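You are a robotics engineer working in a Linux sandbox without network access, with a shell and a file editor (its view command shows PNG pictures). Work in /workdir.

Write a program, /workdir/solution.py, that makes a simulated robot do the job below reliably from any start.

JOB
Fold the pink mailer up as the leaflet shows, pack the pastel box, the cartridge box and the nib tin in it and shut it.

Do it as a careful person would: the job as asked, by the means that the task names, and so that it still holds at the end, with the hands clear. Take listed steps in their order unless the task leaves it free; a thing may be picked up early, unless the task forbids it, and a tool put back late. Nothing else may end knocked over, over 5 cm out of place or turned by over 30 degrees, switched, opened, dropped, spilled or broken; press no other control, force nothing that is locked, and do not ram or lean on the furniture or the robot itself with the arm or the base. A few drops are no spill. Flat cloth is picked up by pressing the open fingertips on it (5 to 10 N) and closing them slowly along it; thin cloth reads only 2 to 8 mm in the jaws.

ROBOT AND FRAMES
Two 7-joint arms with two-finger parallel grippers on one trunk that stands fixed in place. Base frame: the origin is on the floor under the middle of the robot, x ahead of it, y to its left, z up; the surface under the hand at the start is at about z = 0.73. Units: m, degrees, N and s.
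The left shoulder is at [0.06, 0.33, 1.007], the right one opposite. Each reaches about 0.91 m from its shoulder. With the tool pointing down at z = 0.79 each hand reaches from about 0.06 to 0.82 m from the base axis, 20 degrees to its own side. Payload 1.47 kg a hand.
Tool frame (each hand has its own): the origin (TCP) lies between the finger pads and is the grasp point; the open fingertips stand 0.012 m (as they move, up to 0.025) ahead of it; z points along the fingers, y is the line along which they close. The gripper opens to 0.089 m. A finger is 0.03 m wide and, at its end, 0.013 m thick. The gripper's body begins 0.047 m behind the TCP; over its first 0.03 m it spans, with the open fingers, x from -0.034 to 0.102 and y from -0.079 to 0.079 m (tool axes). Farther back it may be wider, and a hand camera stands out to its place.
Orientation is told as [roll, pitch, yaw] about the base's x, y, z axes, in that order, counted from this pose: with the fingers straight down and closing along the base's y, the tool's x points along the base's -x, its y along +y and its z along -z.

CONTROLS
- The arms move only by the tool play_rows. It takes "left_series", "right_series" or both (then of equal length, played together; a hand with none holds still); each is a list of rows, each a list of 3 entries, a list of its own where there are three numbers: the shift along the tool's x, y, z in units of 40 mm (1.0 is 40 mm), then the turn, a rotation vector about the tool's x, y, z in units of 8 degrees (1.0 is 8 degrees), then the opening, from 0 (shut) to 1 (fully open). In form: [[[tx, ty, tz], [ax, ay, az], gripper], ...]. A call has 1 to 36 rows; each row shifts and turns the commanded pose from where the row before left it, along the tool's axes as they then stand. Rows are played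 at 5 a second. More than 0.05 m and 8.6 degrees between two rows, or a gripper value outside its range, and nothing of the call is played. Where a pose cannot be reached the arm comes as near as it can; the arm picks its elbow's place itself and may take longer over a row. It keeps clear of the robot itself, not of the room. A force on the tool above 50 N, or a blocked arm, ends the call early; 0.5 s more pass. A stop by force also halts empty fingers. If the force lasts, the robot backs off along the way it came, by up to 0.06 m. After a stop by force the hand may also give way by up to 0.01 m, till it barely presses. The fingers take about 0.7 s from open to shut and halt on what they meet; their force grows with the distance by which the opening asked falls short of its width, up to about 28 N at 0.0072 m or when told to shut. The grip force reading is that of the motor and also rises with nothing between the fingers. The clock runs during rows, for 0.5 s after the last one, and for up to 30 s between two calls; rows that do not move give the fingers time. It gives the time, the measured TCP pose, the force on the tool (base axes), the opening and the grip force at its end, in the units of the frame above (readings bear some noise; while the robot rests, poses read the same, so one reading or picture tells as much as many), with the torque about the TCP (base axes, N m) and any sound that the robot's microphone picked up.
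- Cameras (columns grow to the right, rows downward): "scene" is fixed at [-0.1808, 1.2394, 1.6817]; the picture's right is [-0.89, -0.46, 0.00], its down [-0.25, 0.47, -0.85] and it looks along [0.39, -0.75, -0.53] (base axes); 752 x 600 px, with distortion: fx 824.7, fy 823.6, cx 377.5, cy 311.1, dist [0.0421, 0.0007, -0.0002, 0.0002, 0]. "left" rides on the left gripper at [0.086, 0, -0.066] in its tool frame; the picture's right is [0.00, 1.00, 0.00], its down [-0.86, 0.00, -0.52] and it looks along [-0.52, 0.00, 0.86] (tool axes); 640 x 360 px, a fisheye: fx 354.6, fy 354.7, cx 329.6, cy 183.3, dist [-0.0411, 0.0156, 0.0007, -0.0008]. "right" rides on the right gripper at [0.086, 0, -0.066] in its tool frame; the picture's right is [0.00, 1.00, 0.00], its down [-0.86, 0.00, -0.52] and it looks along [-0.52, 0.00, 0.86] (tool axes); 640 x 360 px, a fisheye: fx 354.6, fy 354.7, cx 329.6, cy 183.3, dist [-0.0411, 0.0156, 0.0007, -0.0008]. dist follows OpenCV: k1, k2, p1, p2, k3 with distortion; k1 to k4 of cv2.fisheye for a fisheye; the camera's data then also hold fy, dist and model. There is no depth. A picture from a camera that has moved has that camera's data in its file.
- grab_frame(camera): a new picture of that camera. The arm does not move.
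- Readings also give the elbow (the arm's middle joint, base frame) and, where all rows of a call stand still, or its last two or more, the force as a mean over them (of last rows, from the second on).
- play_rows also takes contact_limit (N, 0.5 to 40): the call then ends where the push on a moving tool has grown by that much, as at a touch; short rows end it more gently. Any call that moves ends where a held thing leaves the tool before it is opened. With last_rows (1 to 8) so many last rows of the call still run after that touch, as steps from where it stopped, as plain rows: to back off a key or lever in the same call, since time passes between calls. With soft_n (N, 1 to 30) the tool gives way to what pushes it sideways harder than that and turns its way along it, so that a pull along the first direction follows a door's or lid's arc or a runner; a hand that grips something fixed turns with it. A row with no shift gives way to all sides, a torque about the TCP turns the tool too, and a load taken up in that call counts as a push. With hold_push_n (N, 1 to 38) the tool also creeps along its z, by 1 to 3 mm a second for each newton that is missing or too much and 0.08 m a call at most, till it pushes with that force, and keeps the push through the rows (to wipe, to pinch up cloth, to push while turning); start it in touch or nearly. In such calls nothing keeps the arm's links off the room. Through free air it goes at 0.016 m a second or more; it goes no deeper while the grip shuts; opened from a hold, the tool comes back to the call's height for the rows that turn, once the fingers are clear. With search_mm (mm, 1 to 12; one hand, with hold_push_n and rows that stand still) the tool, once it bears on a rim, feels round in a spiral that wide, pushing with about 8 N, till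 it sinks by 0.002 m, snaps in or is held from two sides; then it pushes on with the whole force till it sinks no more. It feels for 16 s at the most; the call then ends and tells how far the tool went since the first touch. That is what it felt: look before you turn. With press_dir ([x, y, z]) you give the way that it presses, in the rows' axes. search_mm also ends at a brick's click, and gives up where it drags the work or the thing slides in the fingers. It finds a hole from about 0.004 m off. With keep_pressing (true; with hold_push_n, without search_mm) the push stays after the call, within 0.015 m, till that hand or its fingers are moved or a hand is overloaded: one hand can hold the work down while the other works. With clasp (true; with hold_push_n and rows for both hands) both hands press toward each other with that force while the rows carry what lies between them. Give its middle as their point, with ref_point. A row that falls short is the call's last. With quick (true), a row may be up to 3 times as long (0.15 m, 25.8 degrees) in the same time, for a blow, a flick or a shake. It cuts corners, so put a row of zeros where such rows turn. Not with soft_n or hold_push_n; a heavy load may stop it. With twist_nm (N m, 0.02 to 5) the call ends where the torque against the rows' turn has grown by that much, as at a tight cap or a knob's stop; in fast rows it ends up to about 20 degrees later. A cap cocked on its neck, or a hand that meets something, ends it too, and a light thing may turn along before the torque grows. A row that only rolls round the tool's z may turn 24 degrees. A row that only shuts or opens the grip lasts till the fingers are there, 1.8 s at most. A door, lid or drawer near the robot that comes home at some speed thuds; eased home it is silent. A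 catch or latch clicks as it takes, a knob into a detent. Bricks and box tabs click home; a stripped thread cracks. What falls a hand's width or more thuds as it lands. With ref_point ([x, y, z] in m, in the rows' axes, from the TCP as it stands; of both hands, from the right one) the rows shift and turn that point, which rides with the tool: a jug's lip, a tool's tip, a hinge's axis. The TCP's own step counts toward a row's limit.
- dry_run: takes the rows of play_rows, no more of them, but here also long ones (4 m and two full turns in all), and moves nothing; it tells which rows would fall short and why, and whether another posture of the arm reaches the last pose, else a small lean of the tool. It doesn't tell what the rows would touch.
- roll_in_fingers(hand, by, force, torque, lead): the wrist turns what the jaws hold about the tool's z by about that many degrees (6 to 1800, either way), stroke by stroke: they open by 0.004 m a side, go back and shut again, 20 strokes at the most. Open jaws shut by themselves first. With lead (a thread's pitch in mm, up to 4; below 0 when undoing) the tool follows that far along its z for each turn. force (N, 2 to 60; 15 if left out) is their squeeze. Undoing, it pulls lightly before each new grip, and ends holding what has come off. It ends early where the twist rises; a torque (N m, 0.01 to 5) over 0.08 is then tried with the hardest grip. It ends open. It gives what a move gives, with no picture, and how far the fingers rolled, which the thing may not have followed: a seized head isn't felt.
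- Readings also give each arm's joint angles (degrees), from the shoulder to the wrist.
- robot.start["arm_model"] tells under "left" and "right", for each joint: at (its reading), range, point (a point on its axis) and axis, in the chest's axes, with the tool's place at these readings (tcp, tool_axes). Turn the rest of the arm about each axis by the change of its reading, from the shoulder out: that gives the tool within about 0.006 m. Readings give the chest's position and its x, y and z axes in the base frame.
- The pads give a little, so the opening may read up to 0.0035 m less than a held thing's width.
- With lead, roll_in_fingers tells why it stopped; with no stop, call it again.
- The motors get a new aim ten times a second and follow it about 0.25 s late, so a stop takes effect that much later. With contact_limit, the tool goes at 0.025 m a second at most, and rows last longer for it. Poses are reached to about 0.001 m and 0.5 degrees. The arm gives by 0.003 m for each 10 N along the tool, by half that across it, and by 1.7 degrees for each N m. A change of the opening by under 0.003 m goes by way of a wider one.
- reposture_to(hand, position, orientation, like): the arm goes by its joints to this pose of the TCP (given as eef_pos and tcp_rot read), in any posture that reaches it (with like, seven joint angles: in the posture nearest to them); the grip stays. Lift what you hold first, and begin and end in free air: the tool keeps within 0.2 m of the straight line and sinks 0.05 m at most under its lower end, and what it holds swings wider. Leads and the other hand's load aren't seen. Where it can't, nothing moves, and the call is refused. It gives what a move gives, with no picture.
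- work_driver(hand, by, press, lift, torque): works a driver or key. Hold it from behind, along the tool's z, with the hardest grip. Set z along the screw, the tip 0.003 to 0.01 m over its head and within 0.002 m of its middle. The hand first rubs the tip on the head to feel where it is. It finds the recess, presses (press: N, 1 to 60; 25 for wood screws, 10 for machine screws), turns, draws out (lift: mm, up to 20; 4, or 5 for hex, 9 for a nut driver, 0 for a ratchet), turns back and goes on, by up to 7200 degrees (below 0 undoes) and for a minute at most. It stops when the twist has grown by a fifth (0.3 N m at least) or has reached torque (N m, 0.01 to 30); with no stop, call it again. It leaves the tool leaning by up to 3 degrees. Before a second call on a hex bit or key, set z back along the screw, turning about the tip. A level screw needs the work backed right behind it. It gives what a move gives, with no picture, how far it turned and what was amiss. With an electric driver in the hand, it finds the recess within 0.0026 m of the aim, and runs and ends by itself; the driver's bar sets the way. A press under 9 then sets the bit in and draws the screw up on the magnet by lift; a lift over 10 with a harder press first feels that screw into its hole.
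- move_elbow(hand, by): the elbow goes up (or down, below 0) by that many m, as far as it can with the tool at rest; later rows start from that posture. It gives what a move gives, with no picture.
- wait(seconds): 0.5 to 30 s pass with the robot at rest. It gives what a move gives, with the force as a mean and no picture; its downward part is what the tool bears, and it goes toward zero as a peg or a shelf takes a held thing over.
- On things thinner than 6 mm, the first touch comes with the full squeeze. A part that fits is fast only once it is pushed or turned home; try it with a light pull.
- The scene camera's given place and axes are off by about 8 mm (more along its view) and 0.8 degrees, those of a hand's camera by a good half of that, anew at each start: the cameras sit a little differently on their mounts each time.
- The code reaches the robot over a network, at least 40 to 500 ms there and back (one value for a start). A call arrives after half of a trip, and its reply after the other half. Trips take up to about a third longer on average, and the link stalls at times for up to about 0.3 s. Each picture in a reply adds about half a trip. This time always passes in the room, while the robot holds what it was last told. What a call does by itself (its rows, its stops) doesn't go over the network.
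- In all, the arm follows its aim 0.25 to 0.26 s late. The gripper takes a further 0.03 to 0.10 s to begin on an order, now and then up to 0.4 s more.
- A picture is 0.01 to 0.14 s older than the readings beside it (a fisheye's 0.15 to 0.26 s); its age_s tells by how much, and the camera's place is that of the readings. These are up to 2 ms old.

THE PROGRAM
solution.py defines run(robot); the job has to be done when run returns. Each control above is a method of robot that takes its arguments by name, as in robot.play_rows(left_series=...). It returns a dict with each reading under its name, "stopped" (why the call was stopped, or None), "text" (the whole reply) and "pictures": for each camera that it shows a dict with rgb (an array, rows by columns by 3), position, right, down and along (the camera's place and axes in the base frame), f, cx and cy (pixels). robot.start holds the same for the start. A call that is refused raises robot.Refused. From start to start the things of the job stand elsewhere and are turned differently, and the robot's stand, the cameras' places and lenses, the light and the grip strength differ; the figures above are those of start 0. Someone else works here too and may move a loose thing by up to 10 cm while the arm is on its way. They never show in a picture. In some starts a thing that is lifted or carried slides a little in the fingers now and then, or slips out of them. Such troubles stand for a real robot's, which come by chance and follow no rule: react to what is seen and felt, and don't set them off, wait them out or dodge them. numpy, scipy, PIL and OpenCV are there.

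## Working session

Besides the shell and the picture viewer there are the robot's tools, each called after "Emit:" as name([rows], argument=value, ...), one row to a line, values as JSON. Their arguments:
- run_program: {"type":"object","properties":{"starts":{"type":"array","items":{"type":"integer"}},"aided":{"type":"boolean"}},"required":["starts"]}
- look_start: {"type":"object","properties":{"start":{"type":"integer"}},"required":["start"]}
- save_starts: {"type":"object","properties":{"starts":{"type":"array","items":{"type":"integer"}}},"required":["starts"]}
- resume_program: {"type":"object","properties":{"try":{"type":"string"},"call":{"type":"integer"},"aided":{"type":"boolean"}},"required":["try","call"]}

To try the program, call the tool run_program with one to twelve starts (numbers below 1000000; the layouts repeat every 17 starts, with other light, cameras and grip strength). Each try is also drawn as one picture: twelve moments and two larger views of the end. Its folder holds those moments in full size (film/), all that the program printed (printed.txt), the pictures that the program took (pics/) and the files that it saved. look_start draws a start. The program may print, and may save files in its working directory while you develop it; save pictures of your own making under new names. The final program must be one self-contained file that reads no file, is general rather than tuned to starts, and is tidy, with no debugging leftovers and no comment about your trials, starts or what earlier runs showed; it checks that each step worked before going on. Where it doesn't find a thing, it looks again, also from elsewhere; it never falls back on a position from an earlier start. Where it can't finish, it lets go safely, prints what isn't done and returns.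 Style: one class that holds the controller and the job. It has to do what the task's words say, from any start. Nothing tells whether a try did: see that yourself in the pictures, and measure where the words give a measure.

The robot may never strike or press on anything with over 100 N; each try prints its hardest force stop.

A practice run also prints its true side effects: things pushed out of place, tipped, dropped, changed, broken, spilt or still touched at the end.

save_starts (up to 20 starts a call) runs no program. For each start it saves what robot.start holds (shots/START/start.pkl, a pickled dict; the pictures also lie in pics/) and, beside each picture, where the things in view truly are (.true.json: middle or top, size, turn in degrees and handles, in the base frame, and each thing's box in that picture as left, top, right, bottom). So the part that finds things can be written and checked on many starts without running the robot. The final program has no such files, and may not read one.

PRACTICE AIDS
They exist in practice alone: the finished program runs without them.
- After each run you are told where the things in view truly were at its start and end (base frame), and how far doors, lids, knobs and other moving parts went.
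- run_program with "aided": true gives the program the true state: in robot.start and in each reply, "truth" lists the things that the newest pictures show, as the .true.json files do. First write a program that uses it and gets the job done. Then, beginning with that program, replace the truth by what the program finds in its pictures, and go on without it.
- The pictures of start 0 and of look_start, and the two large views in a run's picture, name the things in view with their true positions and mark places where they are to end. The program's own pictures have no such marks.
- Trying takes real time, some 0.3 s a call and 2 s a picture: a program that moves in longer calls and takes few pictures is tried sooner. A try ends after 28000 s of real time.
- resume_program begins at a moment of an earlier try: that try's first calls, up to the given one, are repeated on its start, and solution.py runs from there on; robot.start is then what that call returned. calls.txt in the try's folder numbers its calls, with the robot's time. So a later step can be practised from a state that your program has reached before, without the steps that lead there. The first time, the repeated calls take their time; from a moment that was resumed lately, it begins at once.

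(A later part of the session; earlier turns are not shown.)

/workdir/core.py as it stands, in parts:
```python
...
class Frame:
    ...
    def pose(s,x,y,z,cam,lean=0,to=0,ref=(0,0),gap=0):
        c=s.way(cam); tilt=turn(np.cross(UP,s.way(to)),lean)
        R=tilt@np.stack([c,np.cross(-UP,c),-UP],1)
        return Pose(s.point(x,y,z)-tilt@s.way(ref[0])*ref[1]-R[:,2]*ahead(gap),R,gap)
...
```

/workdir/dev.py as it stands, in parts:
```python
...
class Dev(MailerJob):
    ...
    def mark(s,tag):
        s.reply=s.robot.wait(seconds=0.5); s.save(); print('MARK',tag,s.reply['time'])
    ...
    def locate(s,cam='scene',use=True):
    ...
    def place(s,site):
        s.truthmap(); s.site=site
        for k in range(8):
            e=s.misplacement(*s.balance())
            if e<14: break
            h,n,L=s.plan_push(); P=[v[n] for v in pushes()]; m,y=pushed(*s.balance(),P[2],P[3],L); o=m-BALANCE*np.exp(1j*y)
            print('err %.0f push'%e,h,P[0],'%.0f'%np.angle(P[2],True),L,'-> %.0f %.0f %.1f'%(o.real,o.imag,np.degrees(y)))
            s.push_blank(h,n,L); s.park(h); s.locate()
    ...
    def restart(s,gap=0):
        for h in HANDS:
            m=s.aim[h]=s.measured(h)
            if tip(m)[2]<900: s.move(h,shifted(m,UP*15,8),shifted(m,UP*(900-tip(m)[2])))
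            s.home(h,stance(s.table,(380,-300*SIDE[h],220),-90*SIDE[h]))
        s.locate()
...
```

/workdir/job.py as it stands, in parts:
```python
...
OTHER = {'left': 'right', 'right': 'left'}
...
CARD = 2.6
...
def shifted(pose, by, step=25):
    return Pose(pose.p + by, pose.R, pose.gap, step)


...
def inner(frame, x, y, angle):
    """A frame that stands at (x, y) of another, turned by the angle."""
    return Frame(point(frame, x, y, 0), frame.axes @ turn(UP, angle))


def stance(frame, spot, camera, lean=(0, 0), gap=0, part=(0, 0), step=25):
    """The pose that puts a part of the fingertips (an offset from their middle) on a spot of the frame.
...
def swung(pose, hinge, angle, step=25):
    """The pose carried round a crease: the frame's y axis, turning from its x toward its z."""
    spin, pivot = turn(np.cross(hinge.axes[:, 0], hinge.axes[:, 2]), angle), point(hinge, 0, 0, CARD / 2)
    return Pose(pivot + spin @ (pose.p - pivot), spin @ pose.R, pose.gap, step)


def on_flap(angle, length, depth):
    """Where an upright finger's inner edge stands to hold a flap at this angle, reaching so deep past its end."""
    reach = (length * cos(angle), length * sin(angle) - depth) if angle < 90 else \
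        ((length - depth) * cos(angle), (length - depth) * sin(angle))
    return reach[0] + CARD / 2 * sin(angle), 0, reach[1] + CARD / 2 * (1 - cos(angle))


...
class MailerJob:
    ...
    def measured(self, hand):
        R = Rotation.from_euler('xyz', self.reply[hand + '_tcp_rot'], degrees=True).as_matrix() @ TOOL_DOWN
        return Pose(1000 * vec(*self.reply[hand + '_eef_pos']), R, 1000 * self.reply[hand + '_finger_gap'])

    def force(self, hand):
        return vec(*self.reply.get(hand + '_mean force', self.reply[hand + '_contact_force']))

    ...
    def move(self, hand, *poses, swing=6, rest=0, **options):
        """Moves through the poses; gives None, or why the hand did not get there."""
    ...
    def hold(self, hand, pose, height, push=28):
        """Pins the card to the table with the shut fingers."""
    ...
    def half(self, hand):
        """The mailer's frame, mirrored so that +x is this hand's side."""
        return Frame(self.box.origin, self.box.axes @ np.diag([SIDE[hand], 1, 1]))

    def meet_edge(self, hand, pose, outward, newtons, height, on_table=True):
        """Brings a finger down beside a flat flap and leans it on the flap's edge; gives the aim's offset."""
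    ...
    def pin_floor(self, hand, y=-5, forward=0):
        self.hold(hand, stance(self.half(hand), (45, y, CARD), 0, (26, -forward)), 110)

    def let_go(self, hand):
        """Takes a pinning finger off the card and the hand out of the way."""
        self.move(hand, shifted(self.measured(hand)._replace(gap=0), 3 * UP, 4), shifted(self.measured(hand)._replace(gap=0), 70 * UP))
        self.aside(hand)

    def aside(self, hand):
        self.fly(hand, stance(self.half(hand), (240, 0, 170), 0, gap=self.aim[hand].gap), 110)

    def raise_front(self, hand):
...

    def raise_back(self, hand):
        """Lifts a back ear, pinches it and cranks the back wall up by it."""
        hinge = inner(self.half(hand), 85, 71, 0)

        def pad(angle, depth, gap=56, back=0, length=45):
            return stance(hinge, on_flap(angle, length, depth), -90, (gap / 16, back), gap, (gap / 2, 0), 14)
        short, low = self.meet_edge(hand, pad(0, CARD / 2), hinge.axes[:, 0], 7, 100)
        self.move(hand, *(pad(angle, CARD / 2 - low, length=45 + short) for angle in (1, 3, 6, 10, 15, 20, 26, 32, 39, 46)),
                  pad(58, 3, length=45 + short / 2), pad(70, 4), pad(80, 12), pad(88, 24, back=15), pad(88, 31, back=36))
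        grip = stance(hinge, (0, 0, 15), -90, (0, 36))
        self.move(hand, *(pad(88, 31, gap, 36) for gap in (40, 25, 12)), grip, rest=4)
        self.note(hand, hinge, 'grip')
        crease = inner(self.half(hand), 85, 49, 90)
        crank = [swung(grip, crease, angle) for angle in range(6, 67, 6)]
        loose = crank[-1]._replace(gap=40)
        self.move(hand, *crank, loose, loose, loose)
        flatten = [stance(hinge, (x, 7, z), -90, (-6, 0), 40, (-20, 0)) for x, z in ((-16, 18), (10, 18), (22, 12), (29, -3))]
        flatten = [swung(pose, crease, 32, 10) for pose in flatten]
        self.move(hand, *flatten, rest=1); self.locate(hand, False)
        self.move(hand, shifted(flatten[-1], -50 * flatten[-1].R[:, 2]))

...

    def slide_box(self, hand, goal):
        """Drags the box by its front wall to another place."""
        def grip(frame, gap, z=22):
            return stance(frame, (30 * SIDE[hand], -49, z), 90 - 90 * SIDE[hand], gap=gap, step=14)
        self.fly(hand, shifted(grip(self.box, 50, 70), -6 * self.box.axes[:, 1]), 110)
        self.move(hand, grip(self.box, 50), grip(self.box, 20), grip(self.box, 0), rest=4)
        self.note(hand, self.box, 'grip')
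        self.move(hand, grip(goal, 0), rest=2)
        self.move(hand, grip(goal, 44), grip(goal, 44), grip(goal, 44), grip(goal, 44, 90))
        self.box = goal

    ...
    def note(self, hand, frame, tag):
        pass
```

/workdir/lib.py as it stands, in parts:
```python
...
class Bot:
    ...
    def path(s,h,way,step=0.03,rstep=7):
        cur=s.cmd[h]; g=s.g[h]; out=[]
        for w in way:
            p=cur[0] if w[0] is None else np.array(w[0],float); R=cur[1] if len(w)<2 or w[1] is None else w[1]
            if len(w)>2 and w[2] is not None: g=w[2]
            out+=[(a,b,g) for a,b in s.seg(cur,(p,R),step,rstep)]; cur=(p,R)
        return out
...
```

```bash
cd /workdir && cat dev.py && cat solution.py && cat mont.py && cat cam.py && ls
```

```text
import os,pickle,importlib
from job import *
np.set_printoptions(precision=1,suppress=True,linewidth=200)
PIV={'front wall':(0,-49),'back wall':(0,49),'right outer wall':(88,0),'left outer wall':(-88,0)}
FLATPIV={'lid':((0,104),['back wall']),'tuck flap':((0,198.5),['back wall','lid']),'right inner wall':((150,0),['right outer wall']),'left inner wall':((-150,0),['left outer wall'])}
class Dev(MailerJob):
    def __init__(s,robot):
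        if 'left_eef_pos' not in robot.start: robot.start=robot.wait(seconds=0.5)
        super().__init__(robot)
        best=None
        for f in os.listdir('/workdir/aims'):
            if not f.startswith('j'): continue
            v=np.array(f[1:-4].split('_'),float)
            d=np.abs(v[1:]-s.key()[1:]).max()+abs(v[0]-s.key()[0])*0.3
            if d<3 and (best is None or d<best[0]): best=(d,f)
        if best and s.reply['time']>0:
            s.__dict__.update(pickle.load(open('/workdir/aims/'+best[1],'rb'))); print('restored %.1f'%best[0])
    def key(s): return np.r_[s.reply['time'],[1000*v for h in HANDS for v in s.reply[h+'_eef_pos']]]
    def save(s):
        pickle.dump({k:v for k,v in s.__dict__.items() if k not in('robot','reply','truth')},open('/workdir/aims/j'+'_'.join('%.1f'%v for v in s.key())+'.pkl','wb'))
    def mark(s,tag):
        s.reply=s.robot.wait(seconds=0.5); s.save(); print('MARK',tag,s.reply['time'])
    def log(s,h,trouble=None):
        notes=' '.join(l for l in s.reply['text'].split('\n') if l and not l.startswith(('time','left_','right_','chest','left joints','right joints','stops so far')))
        if trouble or 'sound' in notes or 'click' in notes: print('  !',h,s.reply['time'],notes[:170])
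        m=s.measured(h); c=s.aim[h]
        open('log.txt','a').write(f'{h[0]} t={s.reply["time"]} aim={c.p} err={m.p-c.p} F={s.force(h)} gap={m.gap:.1f} q={[round(v) for v in s.reply[h+"_joint angles"]]} {notes[:150]}\n')
    def send(s,h,path,**kw):
        t=super().send(h,path,**kw); s.log(h,t); return t
    def home(s,h,p): super().home(h,p); s.log(h)
    def note(s,h,F,tag):
        m=s.measured(h); print('  ',tag,h[0],'tip',(tip(m)-F.origin)@F.axes,'err',(m.p-s.aim[h].p)@F.axes,'gap %.1f/%.0f'%(m.gap,s.reply[h+'_finger_force']),'F',s.force(h)@F.axes)
    def locate(s,cam='scene',use=True):
        q=s.robot.grab_frame(camera=cam); t=s.truth={t['name'].replace('pink mailer ',''):t for t in q.get('truth',[])}
        m=t.get('pink mailer'); ang=' '.join('%s=%d'%(''.join(w[0] for w in k.split()),round(v['now'])) for k,v in sorted(t.items()) if 'now' in v and abs(v['now'])>1.5)
        if not m: print('   unseen',ang); return
        A=[(0,0)];Bp=[m['centre'][:2]]
        for k,v in PIV.items():
            if k in t: A.append(v); Bp.append(t[k]['pivot'][:2])
        for k,(v,pre) in FLATPIV.items():
            if k in t and all(p in t and abs(t[p]['now'])<4 for p in pre): A.append(v); Bp.append(t[k]['pivot'][:2])
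        A=np.array(A,float); Bp=1000*np.array(Bp); a=A-A.mean(0); b=Bp-Bp.mean(0)
        y0=np.radians(m['yaw']); W=2*60**2
        yaw=np.degrees(np.arctan2((a[:,0]*b[:,1]-a[:,1]*b[:,0]).sum()+W*np.sin(y0),(a*b).sum()+W*np.cos(y0)))
        o=Bp.mean(0)-turn(UP,yaw)[:2,:2]@A.mean(0)
        print('   at',o,'%.1f'%yaw,'tilt',m['tilt'],'t=%.0f'%s.reply['time'],ang)
        if use: s.box=Frame(vec(*o,730),turn(UP,yaw))
    def truthmap(s,edge=230):
        import cv2
        occ=np.zeros(MAP_SHAPE,np.uint8); X,Y=np.meshgrid(MAP_CORNER.real+CELL*(np.arange(MAP_SHAPE[0])+.5),MAP_CORNER.imag+CELL*(np.arange(MAP_SHAPE[1])+.5),indexing='ij')
        occ[(Y<-350)|(Y>270)|(X>650)]=1
        s.room=cv2.distanceTransform(1-occ,cv2.DIST_L2,5)*CELL; s.edge=edge; s.leaflet=650
    def place(s,site):
        s.truthmap(); s.site=site
        for k in range(8):
            e=s.misplacement(*s.balance())
            if e<14: break
            h,n,L=s.plan_push(); P=[v[n] for v in pushes()]; m,y=pushed(*s.balance(),P[2],P[3],L); o=m-BALANCE*np.exp(1j*y)
            print('err %.0f push'%e,h,P[0],'%.0f'%np.angle(P[2],True),L,'-> %.0f %.0f %.1f'%(o.real,o.imag,np.degrees(y)))
            s.push_blank(h,n,L); s.park(h); s.locate()
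    def park(s,h,height=120):
        s.fly(h,stance(s.table,(380,-300*SIDE[h],200),-90*SIDE[h],gap=s.aim[h].gap),height)
    def restart(s,gap=0):
        for h in HANDS:
            m=s.aim[h]=s.measured(h)
            if tip(m)[2]<900: s.move(h,shifted(m,UP*15,8),shifted(m,UP*(900-tip(m)[2])))
            s.home(h,stance(s.table,(380,-300*SIDE[h],220),-90*SIDE[h]))
        s.locate()
    def item(s,name):
        t=s.truth[name]; return Frame(vec(1000*t['centre'][0],1000*t['centre'][1],730),turn(UP,t['yaw'])),1000*vec(*t['size'])
import sys; sys.path.insert(0,'/workdir')
from dev import *
def run(robot):
    s=Dev(robot); h='right'; s.restart()
    s.place(359-25j); s.mark('placed')
    s.pin_floor('left',25,-5); s.locate()
    s.raise_front(h); s.locate(h)
    s.raise_back(h); s.locate(h)
    s.aside(h); s.let_go('left'); s.locate(); s.mark('raised')
    s.hold('left',stance(s.half('left'),(172,0,CARD),0,(12,0)),110); s.locate()
    s.fold_back(h); s.aside(h); s.let_go('left'); s.locate()
    s.slide_box(h,inner(s.table,430,-25,-90)); s.aside(h); s.locate()
    s.mark('walls')
import sys,glob,cv2,numpy as np
def mont(fs,out='/workdir/v/b.png',cols=2,scale=1.0):
    ims=[cv2.imread(f) for f in fs]
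    h=max(i.shape[0] for i in ims); w=max(i.shape[1] for i in ims)
    o=[]
    for f,i in zip(fs,ims):
        c=np.zeros((h,w,3),np.uint8); c[:i.shape[0],:i.shape[1]]=i
        cv2.putText(c,f.split('/')[-1][:-4],(4,16),0,0.55,(0,255,255),1,cv2.LINE_AA); o.append(c)
    while len(o)%cols: o.append(np.zeros((h,w,3),np.uint8))
    m=np.vstack([np.hstack(o[i:i+cols]) for i in range(0,len(o),cols)])
    if scale!=1: m=cv2.resize(m,None,fx=scale,fy=scale,interpolation=cv2.INTER_AREA if scale<1 else cv2.INTER_CUBIC)
    cv2.imwrite(out,m)
if __name__=='__main__':
    run=glob.glob('/workdir/runs/%03d_*'%int(sys.argv[1]))[0]
    pat=sys.argv[2] if len(sys.argv)>2 else '*'
    fs=sorted(sum([glob.glob(run+'/pics/'+p+'.png') for p in pat.split(',')],[]))
    fs=[f for f in fs if '/000_' not in f or pat!='*']
    mont(fs,cols=int(sys.argv[3]) if len(sys.argv)>3 else 2,scale=float(sys.argv[4]) if len(sys.argv)>4 else 1)
import numpy as np, cv2, json
def load(path):
    d=json.load(open(path+'.json')); d['rgb']=cv2.imread(path+'.png')[...,::-1].copy(); return d
def project(c,P):
    P=np.asarray(P,float); A=np.array([c['right'],c['down'],c['along']],float)
    q=(P-np.array(c['position']))@A.T
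    k=c['dist']
    if c['model']=='fisheye':
        r=np.hypot(q[...,0],q[...,1])+1e-12; t=np.arctan2(r,q[...,2]); t2=t*t
        s=t*(1+t2*(k[0]+t2*(k[1]+t2*(k[2]+t2*k[3]))))/r
        x,y=q[...,0]*s,q[...,1]*s
    else:
        z=np.maximum(q[...,2],1e-3); a,b=q[...,0]/z,q[...,1]/z; r2=a*a+b*b; s=1+r2*(k[0]+r2*(k[1]+r2*k[4]))
        x=a*s+2*k[2]*a*b+k[3]*(r2+2*a*a); y=b*s+k[2]*(r2+2*b*b)+2*k[3]*a*b
    return np.stack([c['f']*x+c['cx'],c['fy']*y+c['cy']],-1)
def rect(c,o,ex,ey,xr,yr,res):
    xs=np.arange(xr[0],xr[1],res); ys=np.arange(yr[1],yr[0],-res)
    X,Y=np.meshgrid(xs,ys); P=np.array(o)+X[...,None]*np.array(ex)+Y[...,None]*np.array(ey)
    uv=project(c,P).astype(np.float32)
    return cv2.remap(c['rgb'],uv[...,0],uv[...,1],cv2.INTER_CUBIC)
__pycache__
aims
cam.py
core.py
dev.py
geo0.py
job.py
kin.py
lib.py
mont.py
pics
push.py
runs
shots
solution.py
start0
v
```

View /workdir/start0/pics/000_scene.png

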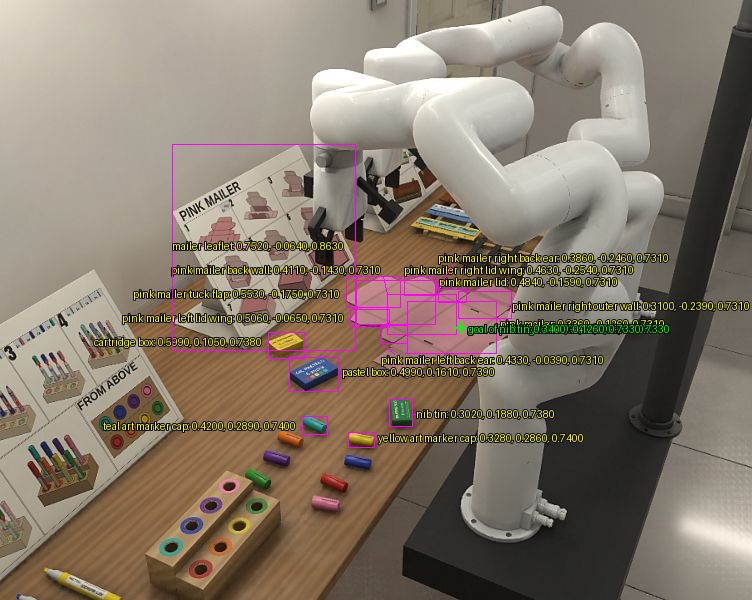

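```bash
cd /workdir && ls runs | tail -5; ls runs/053_start0 runs/053_start0/pics; cat runs/053_start0/printed.txt | tail -40; ls v
```

```text
049_start0
050_start0
051_start0
052_start0
053_start0
runs/053_start0:
calls.txt
film
film.png
log.txt
pics
printed.txt
solution.py

runs/053_start0/pics:
027_scene.json
027_scene.png
030_scene.json
030_scene.png
042_scene.json
042_scene.png
050_scene.json
050_scene.png
057_scene.json
057_scene.png
070_right.json
070_right.png
083_right.json
083_right.png
085_right.json
085_right.png
090_scene.json
090_scene.png
097_scene.json
097_scene.png
102_scene.json
102_scene.png
104_scene.json
104_scene.png
110_scene.json
110_scene.png
116_scene.json
116_scene.png
123_scene.json
123_scene.png
   at [ 336.3 -126. ] -102.8 tilt 0 t=56 
err 123 push right (112+108j) -168 104.0 -> 324 -34 -89.5
   at [323. -37.] -89.0 tilt 0 t=78 
err 17 push right (92.3+198.8j) -120 16.0 -> 309 -29 -89.3
   at [306. -29.] -89.0 tilt 0 t=93 
MARK placed 94.5
   at [306.2 -29.7] -89.5 tilt 0 t=104 
   preload r tip [ -3.8  -0.3 -12.2] err [ 2.6 -0.5  0.9] gap 88.8/0 F [5.9 1.2 2.2]
   deep r tip [-81.9  -1.6  32.2] err [-0.2 -1.5  5.4] gap 89.0/0 F [4.6 0.4 9.1]
   deep r tip [-84.3  -1.7  26.8] err [ 0.2 -1.6  6.5] gap 89.0/1 F [ 5.   1.9 11. ]
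   at [309.8 -31. ] -87.8 tilt 0 t=127 fw=84 lfe=-11 rfe=-11
   preload r tip [ -2.8   1.3 -20. ] err [2.4 1.5 0.9] gap 57.2/4 F [6.5 3.  2. ]
   grip r tip [-0.5  1.2 15.4] err [-0.5  1.4  0.5] gap 3.0/24 F [ 2.5 -1.6  2.3]
   at [309.  -30.8] -88.1 tilt 0 t=155 bw=17 fw=78 lfe=-11 rbe=-2
   at [309. -31.] -88.0 tilt 0 t=158 bw=17 fw=78 lfe=-11 rbe=18 rfe=-10
   at [312.  -30.8] -88.1 tilt 18 t=168 lfe=-11 rfe=-10
MARK raised 169.9
   at [309.  -30.8] -88.1 tilt 0 t=178 bw=18 fw=78 lfe=-11
   at [307.9 -31. ] -88.7 tilt 0 t=189 bw=21 fw=78 lfe=-11 rfe=-10
   119 r tip [-69.    0.5 155. ] err [-0.7  0.5  2.9] gap 0.1/23 F [-0.3  0.7 -0.2]
   at [307.9 -31. ] -88.7 tilt 0 t=193 bw=21 fw=78 lfe=-11 rbe=18
   deep r tip [-21.4   0.9  26. ] err [0.3 0.8 1.6] gap 0.1/22 F [-0.1 -0.1  0.1]
   deep r tip [-26.8  -0.1  14.9] err [-0.3 -0.2  1.6] gap 0.1/23 F [0.  0.1 0.1]
   at [307.9 -31. ] -88.7 tilt 0 t=202 bw=21 fw=78 lfe=-11 rbe=18 rfe=-10
   at [311.  -30.2] -88.6 tilt 20 t=215 lfe=-11 rfe=-10
   grip r tip [ 30.5 -47.   24.8] err [0.5 2.1 3. ] gap 2.9/25 F [-0.1 -0.1  0.2]
   at [430. -24.] -89.8 tilt 12 t=230 lfe=-11 rbe=18 rfe=-10
MARK walls 232.4
a.png
b.png
scenes0.png
scenes1.png
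scenes2.png
```

```bash
cd /workdir && python - <<'E'
s=open('job.py').read()
a=s.index('    def raise_back(self, hand):'); b=s.index('    def slide_box(')
s=s[:a]+'''    def pinch_ear(self, hand):
        """Lifts a back ear by its edge and takes it between the fingers; gives the grip's pose."""
        hinge = inner(self.half(hand), 85, 71, 0)

        def pad(angle, depth, gap=56, back=0, length=45):
            return stance(hinge, on_flap(angle, length, depth), 90, (gap / 16, back), gap, (gap / 2, 0), 14)
        short, low = self.meet_edge(hand, pad(0, CARD / 2), hinge.axes[:, 0], 7, 100)
        self.move(hand, *(pad(angle, CARD / 2 - low, length=45 + short) for angle in (1, 3, 6, 10, 15, 20, 26, 32, 39, 46)),
                  pad(58, 3, length=45 + short / 2), pad(70, 4), pad(80, 12), pad(88, 22, back=15), pad(88, 26, back=30))
        grip = stance(hinge, (0, 0, 20), 90, (0, 30))
        self.move(hand, *(pad(88, 26, gap, 30) for gap in (40, 25, 12)), grip, rest=4)
        self.note(hand, hinge, 'grip')
        return grip

    def crank_back(self, hand, grip):
        """Folds the back wall well past square by its ear, which is swung out of the floor's way meanwhile."""
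        hinge, crease = inner(self.half(hand), 85, 71, 0), inner(self.half(hand), 85, 49, 90)

        def through(*stops):
            wall, ear = np.array(stops).T
            marks = np.r_[0, np.cumsum(np.hypot(np.diff(wall), np.diff(ear)))]
            steps = np.linspace(0, marks[-1], int(marks[-1] // 7) + 2)[1:]
            return [swung(swung(grip, hinge, np.interp(step, marks, ear) - 90), crease, np.interp(step, marks, wall))
                    for step in steps]
        for stops in (((0, 90), (45, 90), (70, 50)), ((70, 50), (85, 0)), ((85, 0), (100, -22), (125, -32)), ((125, -32), (152, -36)),
                      ((152, -36), (120, -30), (98, -15), (86, 8))):
            print(self.move(hand, *through(*stops), swing=7.5, rest=1))
            self.note(hand, crease, str(stops[-1])); self.locate('scene', False)
        loose = self.aim[hand]._replace(gap=30)
        self.move(hand, loose, loose, loose, shifted(loose, -50 * loose.R[:, 2]))

'''+s[b:]
open('job.py','w').write(s)
E
cat > solution.py <<'E'
import sys; sys.path.insert(0,'/workdir')
from dev import *
def run(robot):
    s=Dev(robot); h='right'; s.restart()
    s.place(359-25j); s.mark('placed')
    s.pin_floor('left',25,-5); s.locate()
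    s.raise_front(h); s.let_go('left'); s.locate()
    s.slide_box(h,inner(s.table,385,-25,-90)); s.aside(h); s.locate()
    s.mark('front')
    s.pin_floor('left',25,-5); s.locate()
    g=s.pinch_ear(h)
    s.let_go('left'); s.hold('left',stance(s.half('left'),(172,0,CARD),0,(12,0)),110); s.locate(); s.locate(h,False)
    s.crank_back(h,g); s.aside(h); s.let_go('left'); s.locate()
    s.mark('walls')
E
```

```text
(no output)
```

Emit:
resume_program(try="050_start0", call=17, aided=true)

```text
start 0: the program ran to its end; ended at 221 s after 78 calls; force stops 0; side effects: none; picture: runs/054_start0/film.png
truly, at the start (base frame, m): pink mailer middle [0.336, -0.126, 0.731], turned -103.0 degrees; pastel box middle [0.499, 0.161, 0.739], turned -111.0 degrees; pink mailer inside top [0.34, -0.126, 0.733], turned -103.0 degrees; cartridge box middle [0.599, 0.105, 0.738], turned -114.0 degrees; nib tin middle [0.302, 0.188, 0.738], turned -58.0 degrees; pink mailer tuck flap middle [0.553, -0.175, 0.731], turned to -0.0 degrees (shut 90.0, open 0.0); pink mailer lid middle [0.484, -0.159, 0.731], turned to -0.0 degrees (shut 90.0, open 0.0); pink mailer right lid wing middle [0.463, -0.254, 0.731], turned to 0.0 degrees (shut 90.0, open 0.0); pink mailer left lid wing middle [0.506, -0.065, 0.731], turned to 0.0 degrees (shut 90.0, open 0.0); pink mailer back wall middle [0.411, -0.143, 0.731], turned to -0.0 degrees (shut 90.0, open 0.0); mailer leaflet middle [0.752, -0.064, 0.863], turned -92.0 degrees; pink mailer right back ear middle [0.386, -0.246, 0.731], turned to 0.0 degrees (shut 90.0, open 0.0); pink mailer left back ear middle [0.433, -0.039, 0.731], turned to 0.0 degrees (shut 90.0, open 0.0); teal art marker cap middle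 [0.42, 0.289, 0.74], turned 82.0 degrees; yellow art marker cap middle [0.328, 0.286, 0.74], turned 102.0 degrees; pink mailer right outer wall middle [0.31, -0.239, 0.731], turned to -0.0 degrees (shut 90.0, open 0.0)
truly, at the end (base frame, m): pink mailer middle [0.313, -0.016, 0.732], turned -89.0 degrees; pastel box middle [0.521, 0.301, 0.739], turned -90.0 degrees; pink mailer inside top [0.317, -0.016, 0.733], turned -89.0 degrees; cartridge box middle [0.59, 0.299, 0.738], turned -90.0 degrees; nib tin middle [0.56, 0.201, 0.738], turned -90.0 degrees; pink mailer right inner wall middle [0.316, -0.193, 0.732], turned to -0.0 degrees (shut 90.0, open 0.0); pink mailer right wall top middle [0.316, -0.163, 0.732], turned to -0.0 degrees (shut 90.0, open 0.0); pink mailer right front ear middle [0.259, -0.123, 0.757], turned to -10.5 degrees (shut 90.0, open 0.0); pink mailer right outer wall middle [0.315, -0.132, 0.732], turned to 0.0 degrees (shut 90.0, open 0.0); yellow art marker cap middle [0.328, 0.286, 0.74], turned 102.0 degrees; pink mailer left inner wall middle [0.309, 0.16, 0.732], turned to 0.6 degrees (shut 90.0, open 0.0); pink mailer right back ear middle [0.39, -0.121, 0.732], turned to 0.4 degrees (shut 90.0, open 0.0); pink mailer left wall top middle [0.31, 0.13, 0.732], turned to -0.6 degrees (shut 90.0, open 0.0); blue art marker cap middle [0.307, 0.336, 0.74], turned 102.0 degrees; pink mailer left front ear middle [0.255, 0.088, 0.757], turned to -10.5 degrees (shut 90.0, open 0.0); teal art marker cap middle [0.42, 0.289, 0.74], turned 82.0 degrees
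truly, parts that move: pink mailer tuck flap turns from 90 (shut) to 0 (open) degrees: -0 at the start, -0 to 0.1 on the way, 0.1 at the end; pink mailer lid turns from 90 (shut) to 0 (open) degrees: -0 at the start, -0.1 to 0.1 on the way, -0 at the end; pink mailer right lid wing turns from 90 (shut) to 0 (open) degrees: 0 at the start, 0 to 0.1 on the way, 0.1 at the end; pink mailer left lid wing turns from 90 (shut) to 0 (open) degrees: 0 at the start, 0 to 0 on the way, 0 at the end; pink mailer back wall turns from 90 (shut) to 0 (open) degrees: -0 at the start, -0 to 0.4 on the way, 0 at the end; pink mailer right back ear turns from 90 (shut) to 0 (open) degrees: 0 at the start, 0 to 0.5 on the way, 0.4 at the end; pink mailer left back ear turns from 90 (shut) to 0 (open) degrees: 0 at the start, 0 to 0.1 on the way, 0.1 at the end; pink mailer right outer wall turns from 90 (shut) to 0 (open) degrees: -0 at the start, -0 to 0.1 on the way, 0 at the end
198.8j) -120 28.0 -> 306 -23 -91.5
   at [306. -23.] -91.0 tilt 0 t=89 
MARK placed 90.8
   at [306.9 -23.7] -90.6 tilt 0 t=100 
   preload r tip [ -3.2   0.9 -13. ] err [1.3 0.7 0.1] gap 88.8/0 F [ 4.4 -0.1  1.1]
   deep r tip [-82.1   0.1  31. ] err [-0.5  0.2  4.2] gap 88.9/0 F [ 4.8 -0.2  9.7]
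   deep r tip [-84.2  -0.2  26.6] err [ 0.1 -0.2  6.1] gap 88.9/0 F [ 4.5  3.6 11.2]
  ! left 125.6 left hand out of reach, approached as far as the arm can: row 2 (row 2: the arm would meet the other arm; short by 0.008 m and 5.0 degrees)
   at [310.  -24.7] -88.8 tilt 0 t=126 fw=84 lfe=-10 rfe=-10
   grip r tip [ 29.8 -47.1  24.2] err [-0.1  1.9  2.4] gap 2.8/25 F [-0.3 -0.2  0. ]
  ! right 134.9 right hand out of reach, approached as far as the arm can: row 1 (row 1: the arm would meet the other arm; short by 0.011 m and 0.0 degrees)
  ! right 136.4 right hand out of reach, approached as far as the arm can: row 1 (row 1: the arm would meet the other arm; short by 0.011 m and 0.0 degrees)
   at [313. -25.] -88.9 tilt 0 t=139 fw=84 lfe=-10 rfe=-10
MARK front 141.2
   at [313.7 -25. ] -88.8 tilt 0 t=149 fw=84 lfe=-10
  ! right 159.8 stopped in row 3 (right hand): the held thing left the tool; the commanded pose is now the measured one
   preload r tip [-10.3   2.6 -20.3] err [ 0.1  1.7 -0.2] gap 56.4/2 F [2.8 0.4 0.2]
   grip r tip [ 0.5 -0.4 20.7] err [ 0.7 -0.4  0.7] gap 0.1/22 F [-0.1  0.3 -0. ]
   at [312.  -16.2] -88.8 tilt 0 t=187 lfe=-10
   at [312.  -16.2] -88.8 tilt 0 t=187 lfe=-10
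None
   (70, 50) r tip [  0.7 -19.9  25.4] err [ 0.6 -1.1 -1.1] gap 0.1/22 F [-0.3 -0.5  0.4]
   at [312.  -16.2] -88.8 tilt 0 t=192 lfe=-10 rfe=-10
None
   (85, 0) r tip [ 11.  -19.5  23.9] err [ 0.1 -0.9 -0.2] gap 0.1/22 F [ 0.1 -0.  -0.4]
   at [312.2 -16.2] -88.9 tilt 0 t=196 lfe=-10 rfe=-10
None
   (125, -32) r tip [  1.  -12.   30.3] err [ 0.2 -0.8 -0.3] gap 0.1/22 F [-0.2 -0.1 -0.1]
   at [312.4 -16.2] -88.8 tilt 0 t=199 lfe=-10 rfe=-10
None
   (152, -36) r tip [-12.6  -9.7  28.9] err [-0.4  0.1  0.5] gap 0.1/22 F [ 0.3 -0.4 -0.9]
   at [312.3 -16.2] -88.8 tilt 0 t=201 lfe=-10 rfe=-10
None
   (86, 8) r tip [  6.6 -20.2  23.8] err [-1.1 -0.5 -0.5] gap 0.1/22 F [ 0.9 -0.3  0.3]
   at [312.4 -16.2] -88.8 tilt 0 t=205 lfe=-10 rfe=-10
  ! right 214.0 right hand out of reach, approached as far as the arm can: row 11 (row 11: joint 6, 7 at its end (1 is at the shoulder); short by 0.009 m and 14.0 degrees)
   at [312.9 -16.3] -88.9 tilt 0 t=219 lfe=-10 rfe=-10
MARK walls 220.6
```

```bash
cd /workdir && sed -n '/t=12[0-9]/,/t=170/p' runs/054_start0/log.txt | cut -c1-230 | head -40; grep -n "" runs/054_start0/calls.txt | sed -n 18,75p | cut -c1-80 | awk '{printf "%s | ", $0} END{print ""}'
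```

```text
r t=122.1 aim=[276.7 -53.4 825.4] err=[ 1.5 -0.7  0.8] F=[-0.7  0.5 -0.6] gap=88.9 q=[50, -9, 3, 154, -4, 33, 147] 
l t=124.4 aim=[334.9  32.8 830.8] err=[ 1.2  0.1 -2.1] F=[-0.2  0.1  0.3] gap=0.3 q=[20, -2, 22, 149, 53, 30, 84] 
l t=125.6 aim=[334.3  24.3 856.2] err=[0. 0. 0.] F=[-0.2  0.6  0.9] gap=0.3 q=[19, -4, 28, 142, 10, 38, 128] left hand out of reach, approached as far as the arm can: row 2 (row 2: the arm would meet the other arm; short by 0.008 
r t=129.7 aim=[255.6 -55.9 822.7] err=[ 1.5 -0.7  2. ] F=[ 0.2 -0.2 -0.4] gap=50.0 q=[-3, -19, 60, 154, 27, 39, 123] 
r t=133.8 aim=[261.6 -55.7 776.4] err=[1.9 0.1 2.4] F=[-0.2  0.3  0. ] gap=2.8 q=[-32, -22, 92, 153, 43, 34, 111] 
r t=134.9 aim=[264.9 -55.9 778.8] err=[0. 0. 0.] F=[-0.3 -0.4 -0.7] gap=2.8 q=[-33, -22, 92, 153, 43, 34, 111] right hand out of reach, approached as far as the arm can: row 1 (row 1: the arm would meet the other arm; short by 0.0
r t=136.4 aim=[264.9 -55.9 778.8] err=[0. 0. 0.] F=[-0.4 -0.1  0. ] gap=44.0 q=[-33, -22, 92, 153, 43, 34, 111] right hand out of reach, approached as far as the arm can: row 1 (row 1: the arm would meet the other arm; short by 0.
r t=139.3 aim=[ 385.  -265.   923.6] err=[-0.9  1.3 -2.5] F=[ 0.2 -0.8 -0.2] gap=44.0 q=[-28, -30, 37, 148, 21, 59, 84] 
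l t=144.1 aim=[338.9  31.2 774.5] err=[-1.   0.5  0.9] F=[-0.7 -0.4  0.5] gap=0.3 q=[22, 8, 21, 147, 63, 22, 74] 
l t=146.7 aim=[337.9  32.3 749.5] err=[ 1.  -1.  11.3] F=[-4.   1.2 23.6] gap=0.3 q=[22, 12, 22, 146, 67, 19, 70] 
l t=148.0 aim=[336.9  32.6 748. ] err=[ 2.  -1.4 12.8] F=[-4.6  3.4 28.9] gap=0.3 q=[22, 12, 22, 146, 67, 19, 70] 
l t=149.3 aim=[335.7  33.5 748.3] err=[ 3.2 -2.2 12.5] F=[-3.2  1.4 28.2] gap=0.3 q=[22, 12, 22, 146, 67, 19, 69] 
r t=153.3 aim=[ 387.  -134.9  772.1] err=[-0.8  0.9 -1.1] F=[ 0.4 -0.3  0. ] gap=56.0 q=[-9, 8, 38, 149, -4, 24, 31] 
r t=156.0 aim=[ 386.8 -135.1  751.1] err=[0.4 1.1 2.2] F=[-2.3 -1.   8.2] gap=56.4 q=[-9, 12, 36, 148, -13, 21, 38] 
r t=158.3 aim=[ 386.5 -124.1  751.1] err=[ 1.5 -1.6  2. ] F=[-0.3 -5.6  7.6] gap=57.2 q=[-7, 13, 36, 147, -14, 22, 40] 
r t=159.8 aim=[ 387.8 -125.2  753.5] err=[0. 0. 0.] F=[-0.3 -6.2  6.5] gap=56.0 q=[-7, 13, 36, 147, -14, 22, 40] stopped in row 3 (right hand): the held thing left the tool; the commanded pose is now the measured one
r t=161.2 aim=[ 387.8 -124.8  754.2] err=[ 0.4 -0.2 -1. ] F=[-0.2 -0.7  0.2] gap=56.0 q=[-7, 13, 36, 147, -14, 22, 40] 
r t=162.9 aim=[ 387.7 -121.2  753.8] err=[ 1.7 -1.3 -0.3] F=[ 0.2 -3.1  1.6] gap=56.4 q=[-7, 13, 35, 147, -15, 22, 40] 
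r t=164.5 aim=[ 387.7 -119.1  753.6] err=[ 1.7 -0.8 -0.4] F=[-0.2 -4.1  2.2] gap=56.4 q=[-6, 14, 35, 146, -15, 22, 41] 
r t=166.0 aim=[ 387.6 -117.5  753.6] err=[ 1.7 -0.  -0.2] F=[ 0.4 -2.8  0.2] gap=56.4 q=[-6, 14, 35, 146, -15, 22, 41] 
r t=170.6 aim=[397.3 -84.5 770.6] err=[-1.1  0.1 -0.4] F=[-0.3 -0.4  0.3] gap=56.1 q=[-7, 33, 38, 116, -2, 62, 31] 
18:18 54.7 s reposture_to | 19:19 55.7 s reposture_to | 20:20 56.1 s grab_frame | 21:21 61.3 s play_rows | 22:22 63.5 s play_rows | 23:23 69.0 s play_rows | 24:24 70.4 s play_rows | 25:25 74.1 s play_rows | 26:26 74.5 s grab_frame | 27:27 78.9 s play_rows | 28:28 81.2 s play_rows | 29:29 83.6 s play_rows | 30:30 85.2 s play_rows | 31:31 88.9 s play_rows | 32:32 89.2 s grab_frame | 33:33 90.8 s wait | 34:34 94.8 s play_rows | 35:35 97.5 s play_rows | 36:36 99.0 s play_rows | 37:37 100.2 s play_rows | 38:38 100.6 s grab_frame | 39:39 104.7 s play_rows | 40:40 107.4 s play_rows | 41:41 109.6 s play_rows | 42:42 114.1 s play_rows | 43:43 115.7 s play_rows | 44:44 117.3 s play_rows | 45:45 119.0 s play_rows | 46:46 122.1 s play_rows | 47:47 124.4 s play_rows | 48:48 125.6 s play_rows | 49:49 126.0 s grab_frame | 50:50 129.7 s play_rows | 51:51 133.8 s play_rows | 52:52 134.9 s play_rows | 53:53 136.4 s play_rows | 54:54 139.3 s play_rows | 55:55 139.6 s grab_frame | 56:56 141.2 s wait | 57:57 144.1 s play_rows | 58:58 146.7 s play_rows | 59:59 148.0 s play_rows | 60:60 149.3 s play_rows | 61:61 149.7 s grab_frame | 62:62 153.3 s play_rows | 63:63 156.0 s play_rows | 64:64 158.3 s play_rows | 65:65 159.8 s play_rows | 66:66 161.2 s play_rows | 67:67 162.9 s play_rows | 68:68 164.5 s play_rows | 69:69 166.0 s play_rows | 70:70 170.6 s play_rows | 71:71 173.1 s play_rows | 72:72 175.5 s play_rows | 73:73 178.4 s play_rows | 74:74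 181.3 s play_rows | 75:75 184.0 s play_rows | 
```

View /workdir/runs/054_start0/film.png

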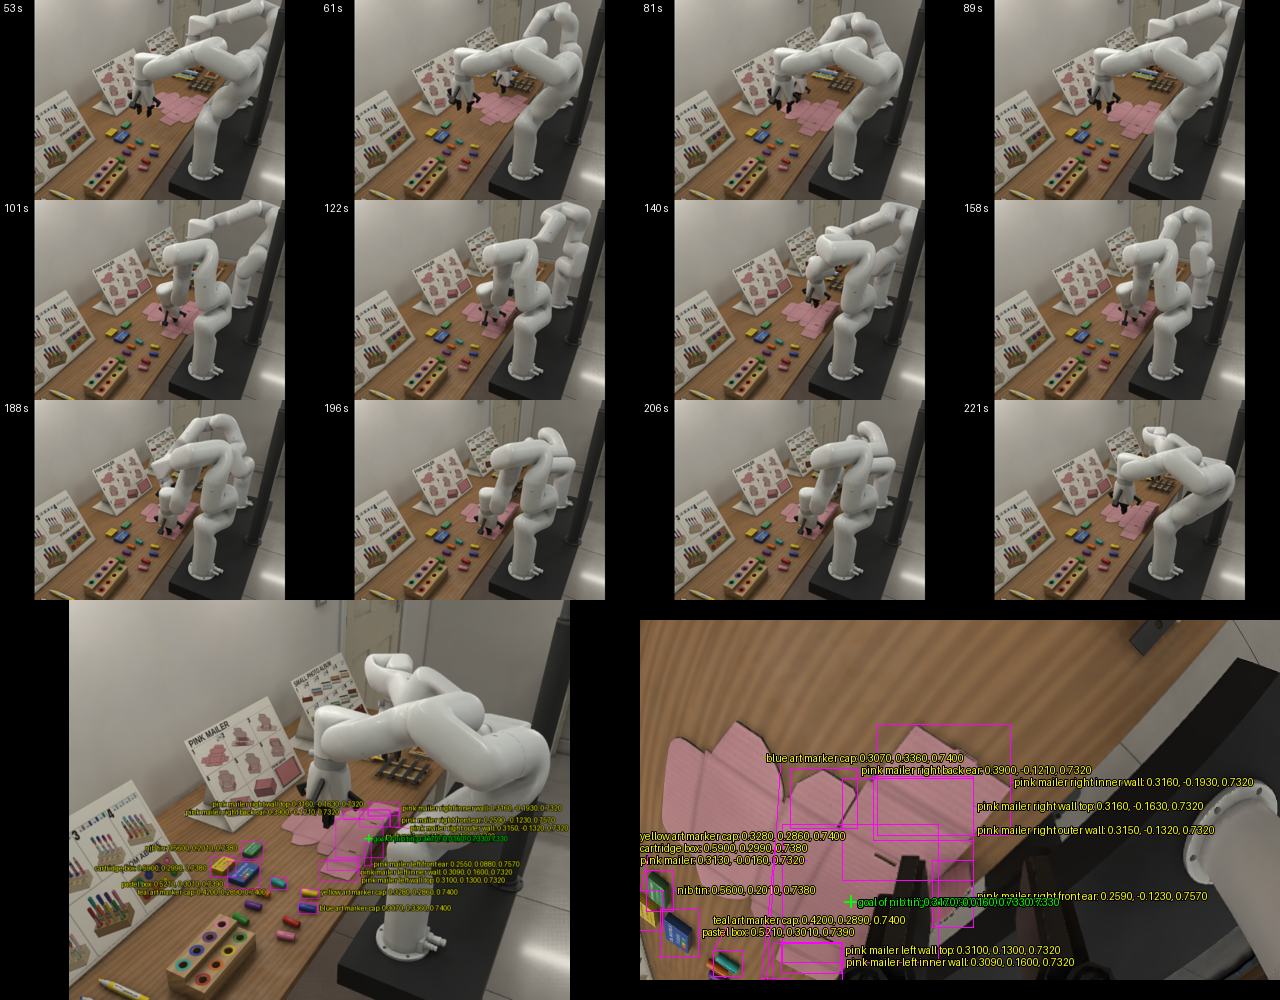

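```bash
cd /workdir && python - <<'E'
s=open('dev.py').read()
s=s.replace("""q={[round(v) for v in s.reply[h+"_joint angles"]]} {notes[:150]}\\n')""","""q={[round(v) for v in s.reply[h+"_joint angles"]]} | {s.measured(OTHER[h]).p} {s.force(OTHER[h])} {notes[:150]}\\n')""")
open('dev.py','w').write(s)
E
cat > solution.py <<'E'
import sys; sys.path.insert(0,'/workdir')
from dev import *
def run(robot):
    s=Dev(robot); h='right'; s.locate()
    s.pin_floor('left',25,-5); s.locate()
    s.raise_front(h); s.aside(h); s.let_go('left'); s.locate()
    s.slide_box(h,inner(s.table,385,-25,-90)); s.aside(h); s.locate()
    s.mark('front')
    s.pin_floor('left',25,-5); s.locate()
    g=s.pinch_ear(h)
    if s.measured(h).gap<1.5: return
    s.let_go('left'); s.hold('left',stance(s.half('left'),(172,0,CARD),0,(12,0)),110); s.locate(); s.locate(h,False)
    s.crank_back(h,g); s.aside(h); s.let_go('left'); s.locate()
    s.mark('walls')
E
```

```text
(no output)
```

Emit:
resume_program(try="054_start0", call=33, aided=true)

```text
start 0: the program ran to its end; ended at 219 s after 60 calls; force stops 0; side effects: none; picture: runs/055_start0/film.png
truly, at the start (base frame, m): pink mailer middle [0.336, -0.126, 0.731], turned -103.0 degrees; pastel box middle [0.499, 0.161, 0.739], turned -111.0 degrees; pink mailer inside top [0.34, -0.126, 0.733], turned -103.0 degrees; cartridge box middle [0.599, 0.105, 0.738], turned -114.0 degrees; nib tin middle [0.302, 0.188, 0.738], turned -58.0 degrees; pink mailer tuck flap middle [0.553, -0.175, 0.731], turned to -0.0 degrees (shut 90.0, open 0.0); pink mailer lid middle [0.484, -0.159, 0.731], turned to -0.0 degrees (shut 90.0, open 0.0); pink mailer right lid wing middle [0.463, -0.254, 0.731], turned to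 0.0 degrees (shut 90.0, open 0.0); pink mailer left lid wing middle [0.506, -0.065, 0.731], turned to 0.0 degrees (shut 90.0, open 0.0); pink mailer back wall middle [0.411, -0.143, 0.731], turned to -0.0 degrees (shut 90.0, open 0.0); mailer leaflet middle [0.752, -0.064, 0.863], turned -92.0 degrees; pink mailer right back ear middle [0.386, -0.246, 0.731], turned to 0.0 degrees (shut 90.0, open 0.0); pink mailer left back ear middle [0.433, -0.039, 0.731], turned to 0.0 degrees (shut 90.0, open 0.0); teal art marker cap middle [0.42, 0.289, 0.74], turned 82.0 degrees; yellow art marker cap middle [0.328, 0.286, 0.74], turned 102.0 degrees; pink mailer right outer wall middle [0.31, -0.239, 0.731], turned to -0.0 degrees (shut 90.0, open 0.0)
truly, at the end (base frame, m): pink mailer middle [0.389, -0.024, 0.732], turned -89.0 degrees; pastel box middle [0.521, 0.301, 0.739], turned -90.0 degrees; pink mailer inside top [0.393, -0.024, 0.733], turned -89.0 degrees; cartridge box middle [0.59, 0.299, 0.738], turned -90.0 degrees; nib tin middle [0.56, 0.201, 0.738], turned -90.0 degrees; pink mailer right lid wing middle [0.465, -0.121, 0.831], turned to 0.3 degrees (shut 90.0, open 0.0); pink mailer right inner wall middle [0.39, -0.201, 0.733], turned to 0.3 degrees (shut 90.0, open 0.0); pink mailer left lid wing middle [0.463, 0.073, 0.831], turned to 0.2 degrees (shut 90.0, open 0.0); pink mailer right wall top middle [0.39, -0.171, 0.732], turned to 0.5 degrees (shut 90.0, open 0.0); pink mailer right back ear middle [0.443, -0.13, 0.757], turned to 6.3 degrees (shut 90.0, open 0.0); pink mailer right front ear middle [0.334, -0.131, 0.757], turned to -7.8 degrees (shut 90.0, open 0.0); teal art marker cap middle [0.42, 0.289, 0.74], turned 82.0 degrees; pink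 mailer left inner wall middle [0.387, 0.152, 0.731], turned to 0.2 degrees (shut 90.0, open 0.0); pink mailer right outer wall middle [0.39, -0.14, 0.732], turned to 0.7 degrees (shut 90.0, open 0.0); yellow art marker cap middle [0.328, 0.286, 0.74], turned 102.0 degrees; pink mailer left wall top middle [0.387, 0.122, 0.732], turned to -0.2 degrees (shut 90.0, open 0.0)
truly, parts that move: pink mailer tuck flap turns from 90 (shut) to 0 (open) degrees: -0 at the start, -0 to 0.1 on the way, 0.1 at the end; pink mailer lid turns from 90 (shut) to 0 (open) degrees: -0 at the start, -0.2 to 0.1 on the way, 0.1 at the end; pink mailer right lid wing turns from 90 (shut) to 0 (open) degrees: 0 at the start, 0 to 0.3 on the way, 0.3 at the end; pink mailer left lid wing turns from 90 (shut) to 0 (open) degrees: 0 at the start, 0 to 0.2 on the way, 0.2 at the end; pink mailer back wall turns from 90 (shut) to 0 (open) degrees: -0 at the start, -0 to 0.3 on the way, 0.2 at the end; pink mailer right back ear turns from 90 (shut) to 0 (open) degrees: 0 at the start, -37.6 to 90.5 on the way, 6.3 at the end; pink mailer left back ear turns from 90 (shut) to 0 (open) degrees: 0 at the start, -17.2 to 0.2 on the way, -6 at the end; pink mailer right outer wall turns from 90 (shut) to 0 (open) degrees: -0 at the start, -0 to 1.6 on the way, 0.7 at the end
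restored 0.7
   at [307. -22.] -91.0 tilt 0 t=90 
   at [307.1 -21.9] -90.8 tilt 0 t=100 
   preload r tip [ -4.    0.1 -13.1] err [ 1.8 -0.2 -0. ] gap 88.8/0 F [5.9 1.1 1.5]
   deep r tip [-80.9  -1.5  31.4] err [ 0.8 -1.5  4.4] gap 89.4/1 F [3.6 2.3 9. ]
   deep r tip [-82.8  -1.8  27.3] err [ 0.9 -1.7  5.2] gap 89.4/1 F [ 4.8  0.6 11.3]
   at [310.4 -23. ] -89.0 tilt 0 t=131 lfe=-8 rfe=-8
   grip r tip [ 28.1 -47.4  23.3] err [-1.8  1.6  1.5] gap 2.6/25 F [ 1.2 -0.3  5.9]
   at [385.6 -26. ] -89.8 tilt 0 t=146 lfe=-8 rfe=-8
MARK front 148.4
   at [386.2 -26.8] -89.8 tilt 0 t=157 fw=82 lfe=-8
   preload r tip [ -2.6   0.5 -20.2] err [2.2 0.7 2. ] gap 57.6/4 F [ 6.6 -0.1  4.1]
   grip r tip [-0.7  0.4 22.5] err [-0.8  0.5  2.7] gap 3.1/25 F [2.5 0.5 2.1]
   at [386.8 -25.1] -89.8 tilt 0 t=188 lfe=-8 rbe=90
   at [386.8 -25.1] -89.8 tilt 0 t=188 lfe=-8 rbe=90
None
   (70, 50) r tip [ -5.3 -13.4  28.1] err [-0.1 -0.4  2.2] gap 3.2/25 F [-0.6 -4.2  3.7]
   at [387.4 -25. ] -89.8 tilt 0 t=193 lfe=-8 rbe=49 rfe=-8
None
   (85, 0) r tip [  3.  -20.4  23.8] err [-0.5 -2.1  1.2] gap 3.2/25 F [ 1.2 -6.   2.9]
   at [387.2 -25. ] -89.9 tilt 0 t=196 lfe=-8 rfe=-8
None
   (125, -32) r tip [ -3.9 -17.4  26.6] err [-0.6 -2.6  1.4] gap 3.1/25 F [ 2.6 -4.1  0.5]
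   at [386.4 -25. ] -90.2 tilt 0 t=200 lfe=-8 rbe=-32
None
   (152, -36) r tip [-13.2 -16.3  23.8] err [ 0.  -2.3  2. ] gap 5.2/26 F [ 3.4 -4.2  4.7]
   at [385.2 -24.8] -90.3 tilt 1 t=202 lbe=-17 lfe=-8 liw=2 low=-5 rbe=-38 rfe=-8
None
   (86, 8) r tip [  1.  -18.9  23.7] err [ 0.6 -0.2  1.4] gap 2.7/25 F [ 0.5 -1.1 -1.6]
   at [388.9 -24. ] -89.4 tilt 3 t=206 lbe=-6 lfe=-8 liw=6 low=-12 lwt=3 rbe=8 rfe=-8 row=2
  ! right 212.6 right hand out of reach, approached as far as the arm can: row 11 (row 11: joint 6, 7 at its end (1 is at the shoulder); short by 0.015 m and 20.0 degrees)
   at [388.8 -24.7] -89.4 tilt 0 t=217 rbe=6 rfe=-8
MARK walls 219.0
```

```bash
cd /workdir && ls runs/055_start0/pics/*.png | xargs -n1 basename | tr '\n' ' '; python - <<'E'
import cv2,glob,numpy as np
fs=sorted(glob.glob('/workdir/runs/055_start0/pics/*scene.png'))[-6:]
ims=[cv2.resize(cv2.imread(f)[200:400,300:560],None,fx=1.8,fy=1.8,interpolation=cv2.INTER_CUBIC) for f in fs]
cv2.imwrite('/workdir/v/b.png',np.vstack([np.hstack(ims[:3]),np.hstack(ims[3:])]))
E
```

```text
050_scene.png 056_scene.png 072_scene.png 079_scene.png 086_scene.png 102_scene.png 103_right.png 105_scene.png 107_scene.png 109_scene.png 111_scene.png 113_scene.png 118_scene.png 
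```

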